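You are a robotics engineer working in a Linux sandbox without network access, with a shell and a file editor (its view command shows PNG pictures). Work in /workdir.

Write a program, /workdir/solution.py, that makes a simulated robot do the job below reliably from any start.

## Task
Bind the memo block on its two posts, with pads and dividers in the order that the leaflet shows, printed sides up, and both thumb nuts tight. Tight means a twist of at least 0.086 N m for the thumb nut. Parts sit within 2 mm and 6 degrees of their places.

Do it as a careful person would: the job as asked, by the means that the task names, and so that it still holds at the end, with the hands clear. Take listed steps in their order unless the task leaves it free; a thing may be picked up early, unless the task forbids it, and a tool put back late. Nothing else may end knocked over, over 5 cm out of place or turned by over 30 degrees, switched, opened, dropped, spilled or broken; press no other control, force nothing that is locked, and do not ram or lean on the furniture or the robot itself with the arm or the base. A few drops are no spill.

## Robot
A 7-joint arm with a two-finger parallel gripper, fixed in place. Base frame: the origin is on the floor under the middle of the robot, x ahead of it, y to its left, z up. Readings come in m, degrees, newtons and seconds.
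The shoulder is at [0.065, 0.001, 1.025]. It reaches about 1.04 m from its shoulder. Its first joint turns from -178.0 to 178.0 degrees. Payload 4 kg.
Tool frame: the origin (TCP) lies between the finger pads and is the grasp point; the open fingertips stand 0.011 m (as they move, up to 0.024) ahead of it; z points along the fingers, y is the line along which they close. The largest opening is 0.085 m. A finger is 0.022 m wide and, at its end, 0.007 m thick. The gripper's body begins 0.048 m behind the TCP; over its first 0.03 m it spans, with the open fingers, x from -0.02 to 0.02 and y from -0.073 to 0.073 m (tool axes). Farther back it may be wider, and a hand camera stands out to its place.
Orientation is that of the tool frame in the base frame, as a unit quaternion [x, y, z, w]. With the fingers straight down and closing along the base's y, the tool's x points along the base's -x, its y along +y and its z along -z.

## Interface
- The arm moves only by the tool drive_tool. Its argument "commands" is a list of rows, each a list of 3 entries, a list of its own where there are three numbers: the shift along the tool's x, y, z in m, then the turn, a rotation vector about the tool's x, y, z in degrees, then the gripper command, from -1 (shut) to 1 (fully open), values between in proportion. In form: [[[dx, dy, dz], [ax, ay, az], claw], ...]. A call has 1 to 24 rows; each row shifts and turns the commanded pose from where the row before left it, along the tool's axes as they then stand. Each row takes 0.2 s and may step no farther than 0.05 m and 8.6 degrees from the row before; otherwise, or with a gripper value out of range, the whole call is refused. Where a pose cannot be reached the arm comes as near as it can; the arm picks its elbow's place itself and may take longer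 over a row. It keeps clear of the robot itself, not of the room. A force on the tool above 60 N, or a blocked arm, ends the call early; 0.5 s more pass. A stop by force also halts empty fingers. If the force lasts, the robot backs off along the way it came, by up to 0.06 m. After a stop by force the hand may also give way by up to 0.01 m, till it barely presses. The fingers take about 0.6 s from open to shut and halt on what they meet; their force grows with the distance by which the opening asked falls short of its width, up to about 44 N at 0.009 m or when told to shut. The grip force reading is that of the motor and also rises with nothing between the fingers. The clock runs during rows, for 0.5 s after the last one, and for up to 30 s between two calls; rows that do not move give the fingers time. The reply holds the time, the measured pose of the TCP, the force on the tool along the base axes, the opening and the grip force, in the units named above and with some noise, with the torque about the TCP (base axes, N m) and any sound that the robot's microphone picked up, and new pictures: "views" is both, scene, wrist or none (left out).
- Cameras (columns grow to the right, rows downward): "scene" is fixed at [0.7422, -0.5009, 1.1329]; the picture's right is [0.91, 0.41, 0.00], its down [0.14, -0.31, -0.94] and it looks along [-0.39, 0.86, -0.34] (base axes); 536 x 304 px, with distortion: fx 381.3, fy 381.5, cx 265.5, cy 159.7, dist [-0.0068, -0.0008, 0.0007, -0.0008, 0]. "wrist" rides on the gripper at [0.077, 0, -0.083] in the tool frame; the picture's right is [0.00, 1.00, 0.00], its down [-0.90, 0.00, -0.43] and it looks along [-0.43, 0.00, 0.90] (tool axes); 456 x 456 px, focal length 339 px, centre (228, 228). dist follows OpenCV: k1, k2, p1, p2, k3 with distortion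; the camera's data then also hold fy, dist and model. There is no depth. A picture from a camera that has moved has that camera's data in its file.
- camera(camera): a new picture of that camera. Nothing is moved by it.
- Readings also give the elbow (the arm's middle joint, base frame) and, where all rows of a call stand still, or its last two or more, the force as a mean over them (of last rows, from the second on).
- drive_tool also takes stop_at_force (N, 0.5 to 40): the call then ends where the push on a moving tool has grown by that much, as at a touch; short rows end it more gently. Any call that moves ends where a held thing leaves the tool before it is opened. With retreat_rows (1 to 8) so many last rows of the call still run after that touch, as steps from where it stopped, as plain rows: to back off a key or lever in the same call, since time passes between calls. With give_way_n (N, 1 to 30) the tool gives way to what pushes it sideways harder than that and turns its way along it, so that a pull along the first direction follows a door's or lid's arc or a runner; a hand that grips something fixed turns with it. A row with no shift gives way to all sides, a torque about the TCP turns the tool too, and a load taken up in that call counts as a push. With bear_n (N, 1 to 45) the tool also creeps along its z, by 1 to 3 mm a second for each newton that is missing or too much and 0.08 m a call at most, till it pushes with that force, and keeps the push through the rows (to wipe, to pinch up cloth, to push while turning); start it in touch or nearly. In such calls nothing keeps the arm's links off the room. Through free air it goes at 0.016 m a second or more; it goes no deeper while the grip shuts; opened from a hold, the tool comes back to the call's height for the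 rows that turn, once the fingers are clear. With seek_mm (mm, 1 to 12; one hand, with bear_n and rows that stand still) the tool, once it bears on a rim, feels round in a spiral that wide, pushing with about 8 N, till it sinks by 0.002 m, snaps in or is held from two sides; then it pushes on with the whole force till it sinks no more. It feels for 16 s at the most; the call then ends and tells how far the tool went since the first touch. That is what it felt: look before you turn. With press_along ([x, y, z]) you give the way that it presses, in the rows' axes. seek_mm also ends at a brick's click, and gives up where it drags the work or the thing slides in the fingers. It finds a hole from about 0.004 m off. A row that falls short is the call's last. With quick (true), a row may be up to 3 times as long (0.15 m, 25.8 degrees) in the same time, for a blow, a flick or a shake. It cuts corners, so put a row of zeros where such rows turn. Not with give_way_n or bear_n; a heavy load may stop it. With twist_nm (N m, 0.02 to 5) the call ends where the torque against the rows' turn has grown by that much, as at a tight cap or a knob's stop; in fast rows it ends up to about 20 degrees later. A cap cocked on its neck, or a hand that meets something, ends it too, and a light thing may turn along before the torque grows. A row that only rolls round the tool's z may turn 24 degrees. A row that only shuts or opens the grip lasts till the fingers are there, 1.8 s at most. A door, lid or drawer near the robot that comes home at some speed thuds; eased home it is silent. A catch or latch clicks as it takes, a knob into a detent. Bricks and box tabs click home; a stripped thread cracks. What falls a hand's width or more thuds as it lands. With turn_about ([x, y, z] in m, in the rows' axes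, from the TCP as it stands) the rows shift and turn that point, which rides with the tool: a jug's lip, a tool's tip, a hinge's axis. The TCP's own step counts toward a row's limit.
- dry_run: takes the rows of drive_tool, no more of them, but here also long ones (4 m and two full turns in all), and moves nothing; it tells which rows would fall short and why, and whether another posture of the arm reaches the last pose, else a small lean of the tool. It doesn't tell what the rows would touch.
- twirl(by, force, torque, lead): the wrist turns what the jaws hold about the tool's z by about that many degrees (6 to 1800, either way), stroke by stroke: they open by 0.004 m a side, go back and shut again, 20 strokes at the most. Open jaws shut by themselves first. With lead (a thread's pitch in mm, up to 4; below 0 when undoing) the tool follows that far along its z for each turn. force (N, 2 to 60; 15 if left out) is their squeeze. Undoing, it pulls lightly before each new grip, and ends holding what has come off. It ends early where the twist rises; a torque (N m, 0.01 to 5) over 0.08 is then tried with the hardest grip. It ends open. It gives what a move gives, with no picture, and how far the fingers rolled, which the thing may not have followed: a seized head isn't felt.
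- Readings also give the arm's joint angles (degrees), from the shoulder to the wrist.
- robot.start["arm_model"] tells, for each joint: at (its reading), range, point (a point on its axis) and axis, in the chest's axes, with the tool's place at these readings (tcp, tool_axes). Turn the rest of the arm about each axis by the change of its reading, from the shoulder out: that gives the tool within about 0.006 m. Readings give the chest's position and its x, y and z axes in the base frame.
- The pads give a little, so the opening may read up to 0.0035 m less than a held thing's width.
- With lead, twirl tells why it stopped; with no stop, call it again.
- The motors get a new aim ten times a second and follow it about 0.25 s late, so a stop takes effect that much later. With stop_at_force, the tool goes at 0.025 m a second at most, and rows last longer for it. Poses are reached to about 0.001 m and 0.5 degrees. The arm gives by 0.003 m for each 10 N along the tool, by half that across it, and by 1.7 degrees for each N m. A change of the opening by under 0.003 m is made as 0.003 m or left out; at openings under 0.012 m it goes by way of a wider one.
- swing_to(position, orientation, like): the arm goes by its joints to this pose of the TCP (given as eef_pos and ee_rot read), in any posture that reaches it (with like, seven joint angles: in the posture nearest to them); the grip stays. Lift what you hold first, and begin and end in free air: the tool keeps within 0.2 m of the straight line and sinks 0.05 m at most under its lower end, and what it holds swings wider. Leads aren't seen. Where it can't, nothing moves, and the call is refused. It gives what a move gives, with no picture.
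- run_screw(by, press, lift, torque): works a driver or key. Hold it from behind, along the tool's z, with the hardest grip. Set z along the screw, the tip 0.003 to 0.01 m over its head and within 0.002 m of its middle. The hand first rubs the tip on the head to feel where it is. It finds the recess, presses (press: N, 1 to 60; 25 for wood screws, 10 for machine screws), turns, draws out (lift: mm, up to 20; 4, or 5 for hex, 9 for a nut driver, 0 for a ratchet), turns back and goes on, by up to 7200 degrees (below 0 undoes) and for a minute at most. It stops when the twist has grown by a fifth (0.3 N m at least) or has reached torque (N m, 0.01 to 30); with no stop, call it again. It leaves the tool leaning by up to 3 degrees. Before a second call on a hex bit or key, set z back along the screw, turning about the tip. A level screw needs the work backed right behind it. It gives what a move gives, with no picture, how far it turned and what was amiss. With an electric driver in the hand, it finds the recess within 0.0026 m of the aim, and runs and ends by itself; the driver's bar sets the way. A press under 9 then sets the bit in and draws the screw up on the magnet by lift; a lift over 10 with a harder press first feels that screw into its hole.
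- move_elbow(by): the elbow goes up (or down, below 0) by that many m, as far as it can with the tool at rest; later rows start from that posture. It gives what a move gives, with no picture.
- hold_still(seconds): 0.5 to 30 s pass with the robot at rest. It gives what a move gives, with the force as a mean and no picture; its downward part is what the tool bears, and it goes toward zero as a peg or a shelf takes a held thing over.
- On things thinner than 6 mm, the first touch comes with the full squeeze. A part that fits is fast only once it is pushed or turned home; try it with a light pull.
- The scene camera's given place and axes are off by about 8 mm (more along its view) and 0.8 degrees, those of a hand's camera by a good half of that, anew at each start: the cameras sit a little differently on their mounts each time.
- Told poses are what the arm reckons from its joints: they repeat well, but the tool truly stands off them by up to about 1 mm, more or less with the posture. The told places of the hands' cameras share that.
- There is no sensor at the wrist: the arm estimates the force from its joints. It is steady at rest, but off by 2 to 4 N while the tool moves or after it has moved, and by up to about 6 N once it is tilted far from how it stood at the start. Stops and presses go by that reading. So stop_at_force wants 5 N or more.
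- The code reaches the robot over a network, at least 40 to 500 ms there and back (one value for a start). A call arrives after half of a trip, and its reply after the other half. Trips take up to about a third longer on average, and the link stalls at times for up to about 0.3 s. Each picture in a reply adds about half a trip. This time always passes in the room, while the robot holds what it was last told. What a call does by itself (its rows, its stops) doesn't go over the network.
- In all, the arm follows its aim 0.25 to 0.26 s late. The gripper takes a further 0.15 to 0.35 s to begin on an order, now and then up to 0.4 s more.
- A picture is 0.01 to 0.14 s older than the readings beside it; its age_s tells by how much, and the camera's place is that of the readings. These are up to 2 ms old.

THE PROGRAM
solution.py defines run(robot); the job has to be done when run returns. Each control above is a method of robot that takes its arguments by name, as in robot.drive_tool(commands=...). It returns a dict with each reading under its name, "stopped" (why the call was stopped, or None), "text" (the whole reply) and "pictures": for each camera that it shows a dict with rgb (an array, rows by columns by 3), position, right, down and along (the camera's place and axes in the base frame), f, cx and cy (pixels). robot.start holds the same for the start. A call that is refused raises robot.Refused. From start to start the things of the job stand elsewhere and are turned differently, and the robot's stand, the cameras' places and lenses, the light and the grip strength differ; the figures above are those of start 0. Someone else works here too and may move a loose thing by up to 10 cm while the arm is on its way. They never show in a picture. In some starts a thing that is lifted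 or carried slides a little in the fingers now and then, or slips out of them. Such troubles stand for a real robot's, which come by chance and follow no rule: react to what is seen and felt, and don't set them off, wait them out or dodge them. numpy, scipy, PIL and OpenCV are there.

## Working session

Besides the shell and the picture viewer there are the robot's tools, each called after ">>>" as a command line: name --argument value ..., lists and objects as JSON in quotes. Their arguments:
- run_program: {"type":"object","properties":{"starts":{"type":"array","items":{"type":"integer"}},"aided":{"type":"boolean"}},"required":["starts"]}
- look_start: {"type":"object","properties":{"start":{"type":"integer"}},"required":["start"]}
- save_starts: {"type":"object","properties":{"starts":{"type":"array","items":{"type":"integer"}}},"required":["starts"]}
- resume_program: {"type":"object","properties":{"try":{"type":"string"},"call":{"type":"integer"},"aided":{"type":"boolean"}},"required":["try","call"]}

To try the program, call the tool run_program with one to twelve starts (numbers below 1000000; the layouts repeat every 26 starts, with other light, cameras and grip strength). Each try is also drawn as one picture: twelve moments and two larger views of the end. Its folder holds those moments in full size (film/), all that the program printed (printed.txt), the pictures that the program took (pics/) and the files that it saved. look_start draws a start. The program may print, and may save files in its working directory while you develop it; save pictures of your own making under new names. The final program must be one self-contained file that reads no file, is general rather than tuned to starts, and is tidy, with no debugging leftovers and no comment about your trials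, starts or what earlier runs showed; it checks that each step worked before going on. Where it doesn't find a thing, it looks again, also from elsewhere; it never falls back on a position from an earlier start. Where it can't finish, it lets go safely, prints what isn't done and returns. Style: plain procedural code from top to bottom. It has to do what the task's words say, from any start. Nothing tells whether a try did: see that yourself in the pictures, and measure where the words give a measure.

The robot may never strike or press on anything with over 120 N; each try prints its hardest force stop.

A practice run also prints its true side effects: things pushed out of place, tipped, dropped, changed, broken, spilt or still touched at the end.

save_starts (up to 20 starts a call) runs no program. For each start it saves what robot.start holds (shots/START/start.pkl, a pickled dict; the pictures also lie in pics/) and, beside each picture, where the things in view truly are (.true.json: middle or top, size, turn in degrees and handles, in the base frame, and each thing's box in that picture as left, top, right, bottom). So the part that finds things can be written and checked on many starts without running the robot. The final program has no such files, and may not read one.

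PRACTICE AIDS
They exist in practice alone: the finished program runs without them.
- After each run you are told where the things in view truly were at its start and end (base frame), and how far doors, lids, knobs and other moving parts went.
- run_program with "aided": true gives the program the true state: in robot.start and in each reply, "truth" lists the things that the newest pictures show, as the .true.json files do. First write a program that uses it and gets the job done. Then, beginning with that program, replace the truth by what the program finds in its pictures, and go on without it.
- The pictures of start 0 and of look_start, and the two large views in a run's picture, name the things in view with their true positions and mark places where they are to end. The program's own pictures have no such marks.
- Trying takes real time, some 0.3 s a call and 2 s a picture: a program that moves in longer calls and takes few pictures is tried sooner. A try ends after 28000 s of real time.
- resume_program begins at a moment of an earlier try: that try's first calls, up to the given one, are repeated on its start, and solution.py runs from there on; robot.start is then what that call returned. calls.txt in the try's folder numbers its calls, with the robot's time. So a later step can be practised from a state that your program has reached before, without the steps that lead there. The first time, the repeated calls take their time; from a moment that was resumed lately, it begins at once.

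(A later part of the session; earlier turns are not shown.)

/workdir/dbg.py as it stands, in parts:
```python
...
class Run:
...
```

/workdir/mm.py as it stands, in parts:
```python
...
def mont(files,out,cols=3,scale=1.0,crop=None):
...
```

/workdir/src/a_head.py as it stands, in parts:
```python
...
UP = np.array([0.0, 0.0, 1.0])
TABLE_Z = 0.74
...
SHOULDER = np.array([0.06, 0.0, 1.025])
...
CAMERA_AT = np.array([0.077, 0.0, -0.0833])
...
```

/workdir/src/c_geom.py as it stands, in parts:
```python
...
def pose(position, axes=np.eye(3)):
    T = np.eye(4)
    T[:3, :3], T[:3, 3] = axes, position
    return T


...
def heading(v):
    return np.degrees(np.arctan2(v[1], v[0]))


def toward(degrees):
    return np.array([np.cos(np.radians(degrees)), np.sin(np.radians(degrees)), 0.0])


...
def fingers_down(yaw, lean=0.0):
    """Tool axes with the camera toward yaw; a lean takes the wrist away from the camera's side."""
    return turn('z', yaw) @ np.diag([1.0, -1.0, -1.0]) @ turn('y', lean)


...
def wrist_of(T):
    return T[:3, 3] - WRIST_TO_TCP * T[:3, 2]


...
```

```bash
cd /workdir; ls runs | tail -8; ls runs/017*; cat lib.py mm.py truth.py; cat build.sh
```

```text
015_start116
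015_start118
015_start122
015_start123
015_start129
016_start115
017_start104
017_start107
runs/017_start104:
calls.txt
film
film.png
log.txt
pics
printed.txt
snaps.pkl
solution.py

runs/017_start107:
calls.txt
film
film.png
log.txt
pics
printed.txt
snaps.pkl
solution.py
import pickle,glob,time,sys,os
import mm
def load_src(g,names=None):
    for f in sorted(glob.glob('/workdir/src/[a-s]_*.py')):
        exec(compile(open(f).read(),f,'exec'),g)
load_src(globals())
np.set_printoptions(precision=2,suppress=True,linewidth=200)
STARTS=sorted(int(os.path.basename(f)[1:-4]) for f in glob.glob('/workdir/data/d*.pkl'))
def data(s): return pickle.load(open(f'/workdir/data/d{s}.pkl','rb'))
SHORT={'blue paper pad':'blue','green paper pad':'green','yellow paper pad':'yellow','orange paper pad':'orange','pink paper pad':'pink','purple tab divider':'purple','teal tab divider':'teal','red tab divider':'red','white tab divider':'white','floral memo cover':'cover','brass binding strip':'strip','thumb nut':'nut','memo block base':'base'}
def bgr(v): return np.clip(v.rgb[...,::-1],0,255).astype(np.uint8).copy()
import sys,cv2,numpy as np
def mont(files,out,cols=3,scale=1.0,crop=None):
    ims=[]
    for f in files:
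        im=cv2.imread(f) if isinstance(f,str) else f
        if crop: im=im[crop[1]:crop[3],crop[0]:crop[2]]
        im=cv2.resize(im,None,fx=scale,fy=scale,interpolation=cv2.INTER_CUBIC if scale>1 else cv2.INTER_AREA)
        if isinstance(f,str): cv2.putText(im,f.split('/')[-1][:3],(3,14),0,0.5,(0,255,255),1)
        ims.append(im)
    h=max(i.shape[0] for i in ims);w=max(i.shape[1] for i in ims)
    ims=[cv2.copyMakeBorder(i,0,h-i.shape[0],0,w-i.shape[1],0) for i in ims]
    while len(ims)%cols: ims.append(np.zeros_like(ims[0]))
    cv2.imwrite(out,np.vstack([np.hstack(ims[i:i+cols]) for i in range(0,len(ims),cols)]))
if __name__=='__main__':
    d=sys.argv[1]; cols=int(sys.argv[2]); sc=float(sys.argv[3])
    import glob
    mont([sorted(glob.glob(f'{d}/pics/{int(n):03d}_wrist.png'))[0] for n in sys.argv[4:]],'/workdir/tmp/m.png',cols,sc)
import json,pickle
def truth(s):
    T={}
    for c in ['scene','wrist']:
        for t in json.load(open(f'/workdir/shots/{s}/pics/000_{c}.true.json'))['things']:
            T[(t['name'],tuple(t['centre']))]=t
    return [t for k,t in sorted(T.items())]
#!/bin/sh
cd /workdir; cat src/[a-s]_*.py > solution.py; [ "$1" = final ] || cat src/z_debug.py >> solution.py; python3 -m py_compile solution.py
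```

```bash
cd /workdir; cat runs/017_start104/log.txt | cut -c1-200 | head -120; tail -5 runs/017_start104/calls.txt | cut -c1-300
```

```text
    0 v0   take_stock
    1 v0    swing (15.6 452.4 1106.7 y95.6 t40.0)
    5 v0    swing -> None 
   19 v6    find_base [   ] -> True (394.3 421.3 765.5 y117.6 t0.0)
   41 v8    follow [(394.3 421.3 875.5 y51.6 t0.0) (394.3 421.3 875.5 y59.4 t0.0) (394.3 421.3 875.5 y67.3 t0.0) (394.3 421.3 875.5 y75.1 t0.0)] -> False SHORT None want (394.3 421.3 875.5 y161.6 t0.0
   43 v8    swing (326.4 369.0 1010.0 y161.6 t0.0)
   56 v8    swing -> None 
   58 v9    find_base [  ] -> True (393.9 421.1 764.6 y117.6 t0.0)
   66 v9    follow [(405.2 431.5 801.7 y81.6 t14.0) (405.2 431.5 797.8 y81.6 t14.0) (405.2 431.5 794.0 y81.6 t14.0) (405.2 431.5 790.2 y81.6 t14.0)] -> False SHORT stopped in row 6: the force on the t
   66 v9    feel_toward (405.2 431.5 782.5 y81.6 t14.0) -> 9.50m stopped in row 6: the force on the tool 
   67 v9    find_base [  ] -> True (393.9 421.3 765.4 y117.6 t0.0)
   67 v9    calibrate_at_base [   ] -> True mount [ 0.75 -2.87 -0.65] [-0.34  0.12  0.59] table 740.1 base (393.9 421.3 765.4 y117.6 t0.0)
   67 v9   take_stock -> True 
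   67 v9   pick_up blue True
   80 v10   best_grasp blue -> plan(spin0 lean14 shift0 depth4.8 cost0.8 roll38 direct) (115.4 451.2 759.2 y115.0 t1.1) sh1.00
   86 v11   best_grasp blue -> plan(spin0 lean14 shift0 depth3.6 cost1.2 roll38 direct) (115.3 451.2 759.1 y114.9 t0.5) sh0.95
   91 v11   feel_toward (115.1 451.5 777.9 y114.8 t14.2) -> 0.45m 
   96 v12   refit_held  -> 0.72m (-5.2 -0.1 18.6 y0.0 t14.3) gap51.9 F20
   96 v12  pick_up -> True gap51.9 F20
   96 v12  thread_on
   96 v12   hover_over_posts
   99 v13    refit_held  -> 0.14m (-5.3 -0.1 18.6 y0.0 t14.3) gap51.9 F21
   99 v13    refit_base [] -> True (393.6 420.7 765.3 y117.7 t0.0)
  107 v14    refit_held  -> 0.20m (-5.2 -0.1 18.6 y0.0 t14.5) gap51.9 F21
  107 v14   hover_over_posts -> True 
  109 v14   feel_toward (392.6 420.5 824.0 y117.7 t14.3) -> -0.23m 
  110 v15   refit_held  -> 0.11m (-5.3 -0.1 18.7 y0.0 t14.5) gap51.9 F21
  117 v16   refit_base [] -> True (394.2 421.1 764.9 y117.8 t0.0)
  117 v16   is_seated blue -> [True 2.01m] off [-1.01 -0.65  1.65 -0.77 -0.53  0.82]
  117 v16  thread_on -> True 
  117 v16  pick_up purple True
  120 v17   best_grasp purple -> plan(spin0 lean14 shift0 depth5.5 cost1.0 roll-78 direct) (565.9 233.7 754.3 y-45.4 t0.2) sh1.00
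  126 v18   best_grasp purple -> plan(spin0 lean14 shift0 depth5.5 cost1.0 roll-78 direct) (566.0 234.2 754.8 y-45.5 t1.6) sh0.97
  133 v18   feel_toward (565.9 232.7 772.6 y-45.8 t14.5) -> -0.95m 
  138 v19   refit_held  -> 1.51m (-4.8 -0.1 16.9 y0.0 t14.3) gap51.9 F20
  138 v19  pick_up -> True gap51.9 F20
  138 v19  thread_on
  138 v19   hover_over_posts
  145 v20    refit_held  -> 0.21m (-4.8 -0.0 16.8 y0.0 t14.4) gap51.9 F21
  145 v20    refit_base [] -> True (394.0 421.0 764.9 y117.7 t0.0)
  153 v21    refit_held  -> 0.23m (-4.8 -0.1 16.8 y0.0 t14.5) gap51.9 F21
  153 v21   hover_over_posts -> True 
  154 v21   feel_toward (393.5 420.6 819.9 y117.5 t14.6) -> -0.20m 
  155 v22   refit_held  -> 0.62m (-4.8 -0.0 16.9 y0.1 t14.9) gap51.9 F21
  162 v23   refit_base [] -> True (394.0 421.1 764.7 y117.8 t0.0)
  162 v23   is_seated purple -> [True 1.79m] off [-0.67 -0.6   1.27 -0.57 -0.55  0.43]
  162 v23  thread_on -> True 
  162 v23  pick_up green True
  167 v24   best_grasp green -> plan(spin180 lean14 shift0 depth5.5 cost0.8 roll41 direct) (9.9 553.0 757.4 y-48.4 t0.2) sh1.00
  171 v25   best_grasp green -> plan(spin180 lean14 shift0 depth5.5 cost0.8 roll42 direct) (10.0 552.8 757.5 y-48.4 t0.1) sh0.95
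  176 v25   feel_toward (9.6 553.3 775.1 y131.7 t14.1) -> -0.25m 
  181 v26   refit_held  -> 1.01m (-4.7 -0.1 17.0 y-180.0 t14.2) gap51.9 F20
  181 v26  pick_up -> True gap51.9 F20
  181 v26  thread_on
  181 v26   hover_over_posts
  188 v27    refit_held  -> 1.10m (-4.8 -0.0 17.0 y-179.9 t14.5) gap51.9 F21
  188 v27    refit_base [] -> True (394.1 421.5 764.6 y117.7 t0.0)
  196 v28    refit_held  -> 0.62m (-4.7 -0.1 17.0 y-179.9 t14.3) gap51.9 F20
  196 v28   hover_over_posts -> True 
  198 v28   feel_toward (393.9 420.5 822.0 y-61.9 t14.4) -> -0.56m 
  199 v29   refit_held  -> 0.21m (-4.6 -0.1 16.9 y-179.9 t14.3) gap51.9 F20
  207 v30   refit_base [] -> True (393.7 421.3 764.4 y117.8 t0.0)
  207 v30   is_seated green -> [True 3.16m] off [-0.3  -0.3   1.66 -0.12 -0.22  2.77]
  207 v30   press_down green
  213 v30    follow [(377.7 412.9 840.8 y27.8 t0.0) (377.7 412.9 836.8 y27.8 t0.0) (377.7 412.9 832.9 y27.8 t0.0) (377.7 412.9 828.9 y27.8 t0.0)] -> False SHORT None want (377.7 412.9 797.3 y27.8 t0.0
  213 v30    feel_toward (377.7 412.9 797.3 y27.8 t0.0) -> 3.23m 
  215 v30    follow [(377.0 413.0 815.3 y27.9 t0.2) (377.4 413.0 830.0 y27.8 t0.1) (377.7 412.9 844.8 y27.8 t0.0)] -> False SHORT None want (377.7 412.9 844.8 y27.8 t0.0) at (378.2 412.6 841.4 y27.9 t
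  215 v30   press_down -> None 
  217 v31   refit_base [] -> True (393.7 421.1 764.5 y117.8 t0.0)
  217 v31   is_seated green -> [True 2.36m] off [-0.33 -0.19  1.98 -0.17 -0.11  2.24]
  217 v31  thread_on -> True 
  217 v31  pick_up teal True
  220 v32   lying_on teal -> [pink] 
  220 v32   pick_up pink False 1
  224 v33    best_grasp pink -> plan(spin0 lean14 shift0 depth4.1 cost0.8 roll-18 INDIRECT) (190.5 594.9 758.9 y61.8 t1.2) sh1.00
  228 v34    best_grasp pink -> plan(spin0 lean14 shift0 depth4.5 cost0.8 roll-19 INDIRECT) (190.4 595.1 758.8 y61.7 t1.8) sh0.95
  238 v34    feel_toward (189.7 595.5 776.8 y62.1 t13.3) -> -0.26m 
  242 v35    refit_held  -> 0.81m (-4.3 -0.1 17.1 y-0.3 t13.7) gap51.9 F20
  242 v35   pick_up -> True gap51.9 F20
  242 v35   set_down
  242 v35    parking_pose pink -> (70.9 605.8 767.4 y44.7 t13.7) 
  246 v36    refit_held  -> 0.16m (-4.4 -0.1 17.1 y-0.3 t13.6) gap51.9 F21
  248 v36    feel_toward (70.9 605.8 769.9 y44.7 t13.7) -> -0.36m 
  251 v36   set_down -> None 
  251 v36  pick_up -> False gap62.0 F0
  251 v36  pick_up teal True
  253 v37   best_grasp teal -> plan(spin180 lean14 shift8 depth5.5 cost1.2 roll66 direct) (247.0 563.3 754.3 y-48.3 t0.1) sh1.00
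  258 v38   best_grasp teal -> plan(spin180 lean14 shift8 depth5.5 cost1.2 roll66 direct) (247.2 563.2 754.7 y-48.3 t0.8) sh0.97
  268 v38   feel_toward (241.1 569.1 771.9 y131.9 t14.3) -> -0.24m 
  272 v39   refit_held  -> 0.76m (-12.9 -0.0 14.5 y180.0 t14.5) gap51.9 F21
  272 v39  pick_up -> True gap51.9 F21
  272 v39  thread_on
  272 v39   hover_over_posts
  280 v40    refit_held  -> 0.29m (-12.8 -0.1 14.5 y180.0 t14.7) gap51.9 F20
  280 v40    refit_base [] -> False (393.7 421.1 764.5 y117.8 t0.0)
  280 v40    find_base [] -> True (393.5 421.2 766.2 y117.6 t0.0)
  282 v41    refit_held  -> 0.02m (-12.8 -0.1 14.5 y180.0 t14.7) gap51.9 F21
  282 v41    refit_base [] -> False (393.5 421.2 766.2 y117.6 t0.0)
  282 v41    find_base [] -> True (393.2 421.4 766.1 y117.6 t0.0)
  284 v42    refit_held  -> 0.07m (-12.8 -0.1 14.5 y180.0 t14.6) gap51.9 F21
  284 v42    refit_base [] -> False (393.2 421.4 766.1 y117.6 t0.0)
  284 v42    find_base [] -> True (393.2 421.4 766.2 y117.6 t0.0)
  287 v43    refit_held  -> 0.10m (-12.8 -0.1 14.5 y180.0 t14.7) gap51.9 F21
  287 v43    refit_base [] -> False (393.2 421.4 766.2 y117.6 t0.0)
  287 v43    find_base [] -> True (393.1 421.3 766.3 y117.6 t0.0)
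  287 v43   hover_over_posts -> False 
  287 v43   set_down
  287 v43    parking_pose teal -> (291.0 398.3 759.3 y-60.0 t14.7) 
  290 v44    refit_held  -> 0.25m (-12.7 -0.0 14.5 y180.0 t14.7) gap51.9 F20
  292 v44    feel_toward (291.0 398.3 764.4 y-60.0 t14.7) -> -0.82m 
  295 v44   set_down -> None 
  295 v44  thread_on -> False 
  295 v44  pick_up teal True
  299 v45   best_grasp teal -> plan(spin180 lean14 shift8 depth1.7 cost3.8 roll-127 direct) (286.0 405.4 741.2 y119.9 t0.8) sh0.99
  304 v46   best_grasp teal -> plan(spin180 lean14 shift8 depth2.1 cost3.5 roll-127 direct) (286.0 405.6 741.3 y119.8 t0.4) sh0.98
  313 v46   feel_toward (290.3 397.2 762.1 y-60.2 t13.6) -> -0.99m 
  317 v47   refit_held  -> 1.79m (-13.5 -0.1 18.7 y-179.9 t13.7) gap51.9 F20
  317 v47  pick_up -> True gap51.9 F20
  317 v47  thread_on
  317 v47   hover_over_posts
462 770.4 s drive_tool
463 772.0 s drive_tool
464 774.0 s drive_tool
465 775.3 s drive_tool
466 780.5 s drive_tool
```

```bash
cd /workdir; python3 - <<'E'
from dbg import *
r=Run('start104')
ims=[cv2.imread(r.pics[n-1]) for n in (13,14,15,16,40,38)]
mm.mont(ims,'tmp/m.png',3,1.0)
E
grep -n "SHORT" runs/017_start10*/log.txt | cut -c1-420 | head -20
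```

```text
runs/017_start104/log.txt:5:   41 v8    follow [(394.3 421.3 875.5 y51.6 t0.0) (394.3 421.3 875.5 y59.4 t0.0) (394.3 421.3 875.5 y67.3 t0.0) (394.3 421.3 875.5 y75.1 t0.0)] -> False SHORT None want (394.3 421.3 875.5 y161.6 t0.0) at (393.5 420.6 875.8 y97.9 t0.3) [23.0, 89.4, -117.7, 80.8, -85.5, -117.4, 175.1]
runs/017_start104/log.txt:9:   66 v9    follow [(405.2 431.5 801.7 y81.6 t14.0) (405.2 431.5 797.8 y81.6 t14.0) (405.2 431.5 794.0 y81.6 t14.0) (405.2 431.5 790.2 y81.6 t14.0)] -> False SHORT stopped in row 6: the force on the tool changed by as much as was asked; the commanded pos want (405.2 431.5 782.5 y81.6 t14.0) at (404.9 431.2 792.0 y81.7 t13.9) [55.2, 43.2, 13.3, 97.2, -32.7, 33.0, 61.9]
runs/017_start104/log.txt:65:  213 v30    follow [(377.7 412.9 840.8 y27.8 t0.0) (377.7 412.9 836.8 y27.8 t0.0) (377.7 412.9 832.9 y27.8 t0.0) (377.7 412.9 828.9 y27.8 t0.0)] -> False SHORT None want (377.7 412.9 797.3 y27.8 t0.0) at (376.6 413.1 800.5 y27.9 t0.3) [66.5, 45.6, 23.8, 89.9, -22.5, 49.4, -6.4]
runs/017_start104/log.txt:67:  215 v30    follow [(377.0 413.0 815.3 y27.9 t0.2) (377.4 413.0 830.0 y27.8 t0.1) (377.7 412.9 844.8 y27.8 t0.0)] -> False SHORT None want (377.7 412.9 844.8 y27.8 t0.0) at (378.2 412.6 841.4 y27.9 t0.3) [67.3, 42.0, 25.1, 88.3, -20.1, 54.2, -8.2]
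runs/017_start104/log.txt:261:  591 v90   follow [(300.3 360.7 759.1 y119.9 t13.6) (300.3 360.7 759.1 y119.9 t13.6) (300.3 360.7 759.1 y119.9 t13.6)] -> False SHORT None want (300.3 360.7 759.1 y119.9 t13.6) at (300.4 360.7 762.9 y120.0 t13.6) [20.9, 47.7, -38.7, 113.3, 35.5, 25.7, 39.7]
runs/017_start107/log.txt:5:   40 v8    follow [(355.9 458.9 876.0 y57.2 t0.0) (355.9 458.9 876.0 y65.0 t0.0) (355.9 458.9 876.0 y72.9 t0.0) (355.9 458.9 876.0 y80.8 t0.0)] -> False SHORT None want (355.9 458.9 876.0 y167.2 t0.0) at (356.3 458.6 875.4 y102.1 t0.1) [28.4, 87.4, -114.3, 78.1, -87.5, -114.4, 175.6]
runs/017_start107/log.txt:9:   63 v9    follow [(355.4 454.2 803.3 y87.2 t14.0) (355.4 454.2 799.4 y87.2 t14.0) (355.4 454.2 795.6 y87.2 t14.0) (355.4 454.2 791.8 y87.2 t14.0)] -> False SHORT stopped in row 6: the force on the tool changed by as much as was asked; the commanded pos want (355.4 454.2 784.1 y87.2 t14.0) at (355.2 453.8 792.2 y87.2 t14.0) [59.8, 42.2, 11.7, 99.6, -31.9, 31.2, 61.6]
runs/017_start107/log.txt:48:  197 v26   follow [(566.7 315.4 780.2 y-40.9 t13.8) (566.7 315.4 786.2 y-40.9 t13.8) (566.7 315.4 792.2 y-40.9 t13.8) (566.7 315.4 798.2 y-40.9 t13.8)] -> False SHORT stopped in row 5: the held thing left the tool; the commanded pose is now the measured one want (566.7 315.4 804.2 y-40.9 t13.8) at (566.4 314.5 803.6 y-40.7 t13.7) [60.7, 56.4, 44.0, 77.3, -27.8, 54.3, -58.3]
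runs/017_start107/log.txt:68:  243 v33   follow [(358.6 464.8 816.7 y165.0 t13.1) (358.6 464.8 811.9 y165.0 t13.1) (358.6 464.8 807.2 y165.0 t13.1) (358.6 464.8 802.4 y165.0 t13.1)] -> False SHORT stopped in row 6: the held thing left the tool; the commanded pose is now the measured one want (358.6 464.8 792.9 y165.0 t13.1) at (359.0 466.6 796.2 y165.3 t13.3) [37.2, 54.8, -26.5, 74.7, 10.6, 59.0, 105.2]
runs/017_start107/log.txt:73:  253 v34   follow [(373.7 414.2 858.2 y107.1 t15.0) (342.1 436.9 858.4 y106.1 t15.0) (310.4 459.5 858.6 y105.2 t15.0) (278.7 482.2 858.7 y104.2 t15.0)] -> False SHORT None want (-6.3 686.3 860.2 y95.5 t15.0) at (-6.4 686.7 863.2 y95.6 t15.5) [96.7, 50.0, 2.9, 65.1, -3.1, 49.5, 2.2]
runs/017_start107/log.txt:92:  308 v41    follow [(363.0 477.8 840.9 y75.2 t0.0) (363.0 477.8 836.9 y75.2 t0.0) (363.0 477.8 833.0 y75.2 t0.0) (363.0 477.8 829.0 y75.2 t0.0)] -> False SHORT None want (363.0 477.8 797.3 y75.2 t0.0) at (363.2 477.5 800.7 y75.0 t0.0) [62.2, 48.8, 8.7, 79.0, -8.3, 52.7, 23.6]
runs/017_start107/log.txt:94:  309 v41    follow [(363.1 477.6 815.4 y75.1 t0.0) (363.1 477.7 830.1 y75.2 t0.0) (363.0 477.8 844.8 y75.2 t0.0)] -> False SHORT None want (363.0 477.8 844.8 y75.2 t0.0) at (363.4 478.0 840.7 y75.5 t0.3) [62.1, 45.5, 8.7, 77.3, -7.4, 57.5, 23.4]
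runs/017_start107/log.txt:114:  354 v48   follow [(353.0 469.3 828.5 y165.3 t13.7) (353.0 469.3 824.8 y165.3 t13.7) (353.0 469.3 821.1 y165.3 t13.7)] -> False SHORT stopped in row 3: the force on the tool changed by as much as was asked; the commanded pos want (353.0 469.3 821.1 y165.3 t13.7) at (353.0 468.9 825.8 y165.1 t13.8) [40.3, 51.3, -20.9, 73.8, 3.8, 62.1, 108.7]
runs/017_start107/log.txt:122:  369 v51   follow [(353.3 468.0 829.0 y165.5 t14.0) (353.3 468.0 825.3 y165.5 t14.0) (353.3 468.0 821.6 y165.5 t14.0)] -> False SHORT stopped in row 3: the force on the tool changed by as much as was asked; the commanded pos want (353.3 468.0 821.6 y165.5 t14.0) at (353.5 467.7 825.5 y165.3 t14.0) [40.0, 51.5, -21.3, 73.6, 4.1, 62.5, 108.8]
runs/017_start107/log.txt:130:  385 v54   follow [(353.1 468.3 828.8 y165.1 t13.9) (353.1 468.3 825.1 y165.1 t13.9) (353.1 468.3 821.4 y165.1 t13.9)] -> False SHORT stopped in row 3: the force on the tool changed by as much as was asked; the commanded pos want (353.1 468.3 821.4 y165.1 t13.9) at (353.5 467.8 825.7 y165.2 t14.0) [40.4, 51.8, -21.0, 72.9, 4.0, 63.4, 108.7]
runs/017_start107/log.txt:151:  427 v61   follow [(352.6 468.6 827.8 y165.4 t13.4) (352.6 468.6 824.1 y165.4 t13.4) (352.6 468.6 820.5 y165.4 t13.4)] -> False SHORT stopped in row 3: the force on the tool changed by as much as was asked; the commanded pos want (352.6 468.6 820.5 y165.4 t13.4) at (352.4 467.6 824.5 y165.0 t13.6) [40.9, 51.9, -20.8, 72.6, 4.7, 63.9, 107.8]
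runs/017_start107/log.txt:159:  443 v64   follow [(353.3 468.5 828.0 y165.2 t13.5) (353.3 468.5 824.3 y165.2 t13.5) (353.3 468.5 820.6 y165.2 t13.5)] -> False SHORT stopped in row 3: the force on the tool changed by as much as was asked; the commanded pos want (353.3 468.5 820.6 y165.2 t13.5) at (353.0 468.2 824.6 y165.1 t13.6) [40.9, 52.0, -21.0, 72.4, 4.9, 64.0, 107.8]
runs/017_start107/log.txt:167:  456 v67   follow [(353.0 468.9 827.3 y165.1 t13.6) (353.0 468.9 823.7 y165.1 t13.6) (353.0 468.9 820.0 y165.1 t13.6)] -> False SHORT stopped in row 3: the force on the tool changed by as much as was asked; the commanded pos want (353.0 468.9 820.0 y165.1 t13.6) at (353.1 468.9 824.6 y165.1 t13.7) [40.3, 52.4, -22.4, 72.0, 6.1, 64.4, 106.9]
runs/017_start107/log.txt:173:  464 v69    follow [(360.5 342.7 780.1 y164.8 t13.8) (360.5 342.7 776.4 y164.8 t13.8) (360.5 342.7 772.7 y164.8 t13.8) (360.5 342.7 769.0 y164.8 t13.8)] -> False SHORT stopped in row 5: the force on the tool changed by as much as was asked; the commanded pos want (360.5 342.7 765.3 y164.8 t13.8) at (360.2 341.6 770.4 y164.6 t13.9) [28.0, 48.8, -22.1, 94.4, 7.6, 48.1, 115.1]
runs/017_start107/log.txt:189:  502 v74   follow [(352.9 470.0 827.2 y165.1 t13.5) (352.9 470.0 823.5 y165.1 t13.5) (352.9 470.0 819.9 y165.1 t13.5)] -> False SHORT stopped in row 3: the force on the tool changed by as much as was asked; the commanded pos want (352.9 470.0 819.9 y165.1 t13.5) at (352.5 468.4 825.0 y164.9 t13.8) [39.6, 52.2, -23.3, 72.8, 6.4, 63.5, 106.7]
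```

View /workdir/tmp/m.png

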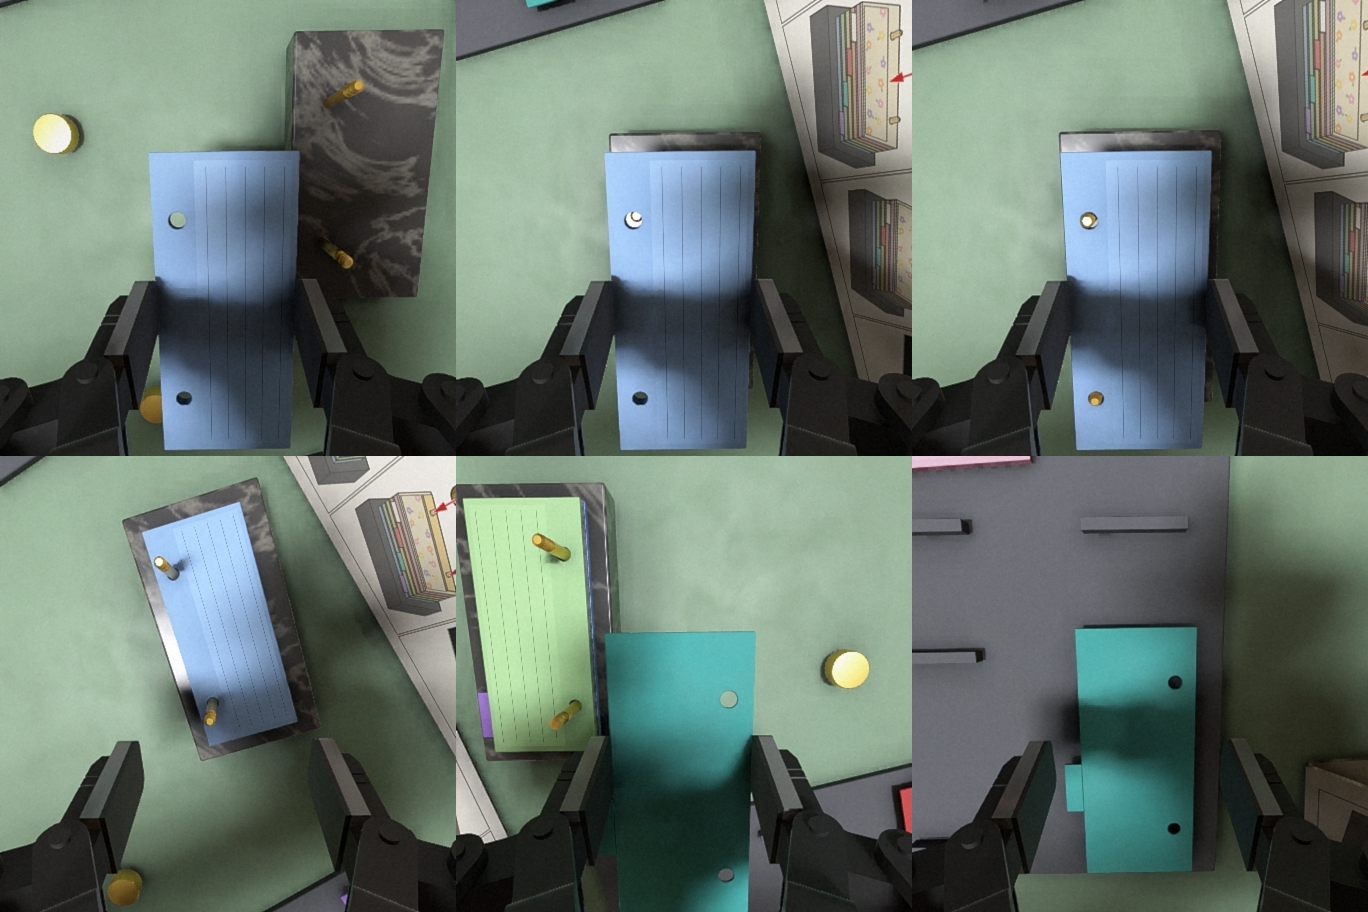

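```bash
cd /workdir; python3 - <<'E'
from lib import *
S=pickle.load(open('shots/0/start.pkl','rb'))
am=S['arm_model']; print(am if len(str(am))<2500 else str(am)[:2500])
def bend(T):
    w=wrist_of(T)-SHOULDER; d=np.linalg.norm(w)
    e=np.degrees(np.arcsin(w[2]/d)-np.arccos(np.clip((.3143**2+d*d-.4208**2)/(2*.3143*d),-1,1)))
    r=toward(heading(w))
    return e-np.degrees(np.arctan2(T[2,2],T[:3,2]@r)),d
def high_pose(direction, lean, radius=0.46, height=0.48):
    axes = fingers_down(direction, lean)
    return pose(SHOULDER * [1, 1, 0] + radius * toward(direction) + (TABLE_Z + height) * UP - axes @ CAMERA_AT, axes)
for a in [(40,.46,.48),(64,.42,.48),(55,.46,.48),(64,.5,.45),(30,.53,.44),(20,.46,.48)]: print(a,bend(high_pose(45,*a)))
for r in (.3,.35,.4,.5,.6,.7,.8,.9):
    print(r,[ '%.0f'%bend(pose(SHOULDER*[1,1,0]+r*toward(45)+.78*UP,fingers_down(45,l)))[0] for l in (-14,0,14,22,30,38,46,54)])
E
grep -c . runs/017_start104/calls.txt; head -12 runs/017_start104/calls.txt
```

```text
{'at': [96.99, 10.18, -2.68, 91.77, 0.48, 78.07, 80.32], 'range': [[-175.0, 175.0], [-126.0, 126.0], [-175.0, 175.0], [2.0, 145.0], [-175.0, 175.0], [-117.0, 117.0], [-175.0, 175.0]], 'point': [[0.06, 0.0, -0.1284], [0.0653, 0.0007, 0.0], [0.0671, 0.0383, 0.2071], [0.0563, 0.0742, 0.4142], [0.0156, 0.2741, 0.3711], [-0.0021, 0.3762, 0.3492], [-0.0022, 0.3762, 0.1817]], 'axis': [[0.0, 0.0, 1.0], [-0.9926, -0.1216, 0.0], [0.0215, -0.1755, -0.9843], [-0.9859, -0.1671, 0.0083], [0.1652, -0.9643, 0.2069], [-0.9856, -0.1688, 0.0], [0.0, 0.0002, 1.0]], 'slides': [False, False, False, False, False, False, False], 'tcp': [-0.0022, 0.3762, 0.0397], 'tool_axes': [[-1.0, -0.0008, 0.0], [-0.0008, 1.0, -0.0002], [0.0, -0.0002, -1.0]]}
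(40, 0.46, 0.48) (np.float64(31.4720006583009), np.float64(0.4086112769949299))
(64, 0.42, 0.48) (np.float64(-11.301186294547524), np.float64(0.2899482293333504))
(55, 0.46, 0.48) (np.float64(5.018871894572474), np.float64(0.3487407323445222))
(64, 0.5, 0.45) (np.float64(-19.383806984662936), np.float64(0.32732696853624077))
(30, 0.53, 0.44) (np.float64(40.49674329624202), np.float64(0.4692993499966589))
(20, 0.46, 0.48) (np.float64(62.76653871984113), np.float64(0.49153208802000187))
0.3 ['38', '17', '-10', '-30', '-59', '-113', '-157', '-196']
0.35 ['44', '23', '-2', '-20', '-42', '-70', '-107', '-147']
0.4 ['51', '29', '4', '-12', '-31', '-53', '-80', '-107']
0.5 ['64', '41', '16', '1', '-15', '-33', '-52', '-72']
0.6 ['82', '55', '29', '14', '-2', '-18', '-35', '-52']
0.7 ['108', '76', '44', '28', '12', '-4', '-20', '-35']
0.8 ['108', '95', '71', '47', '29', '12', '-4', '-20']
0.9 ['107', '94', '80', '71', '62', '34', '15', '-2']
466
1 1.3 s drive_tool
2 4.8 s swing_to
3 5.6 s drive_tool
4 6.4 s drive_tool
5 8.0 s drive_tool
6 8.8 s drive_tool
7 10.3 s drive_tool
8 11.1 s drive_tool
9 12.6 s drive_tool
10 13.4 s drive_tool
11 15.1 s drive_tool
12 15.9 s drive_tool
```

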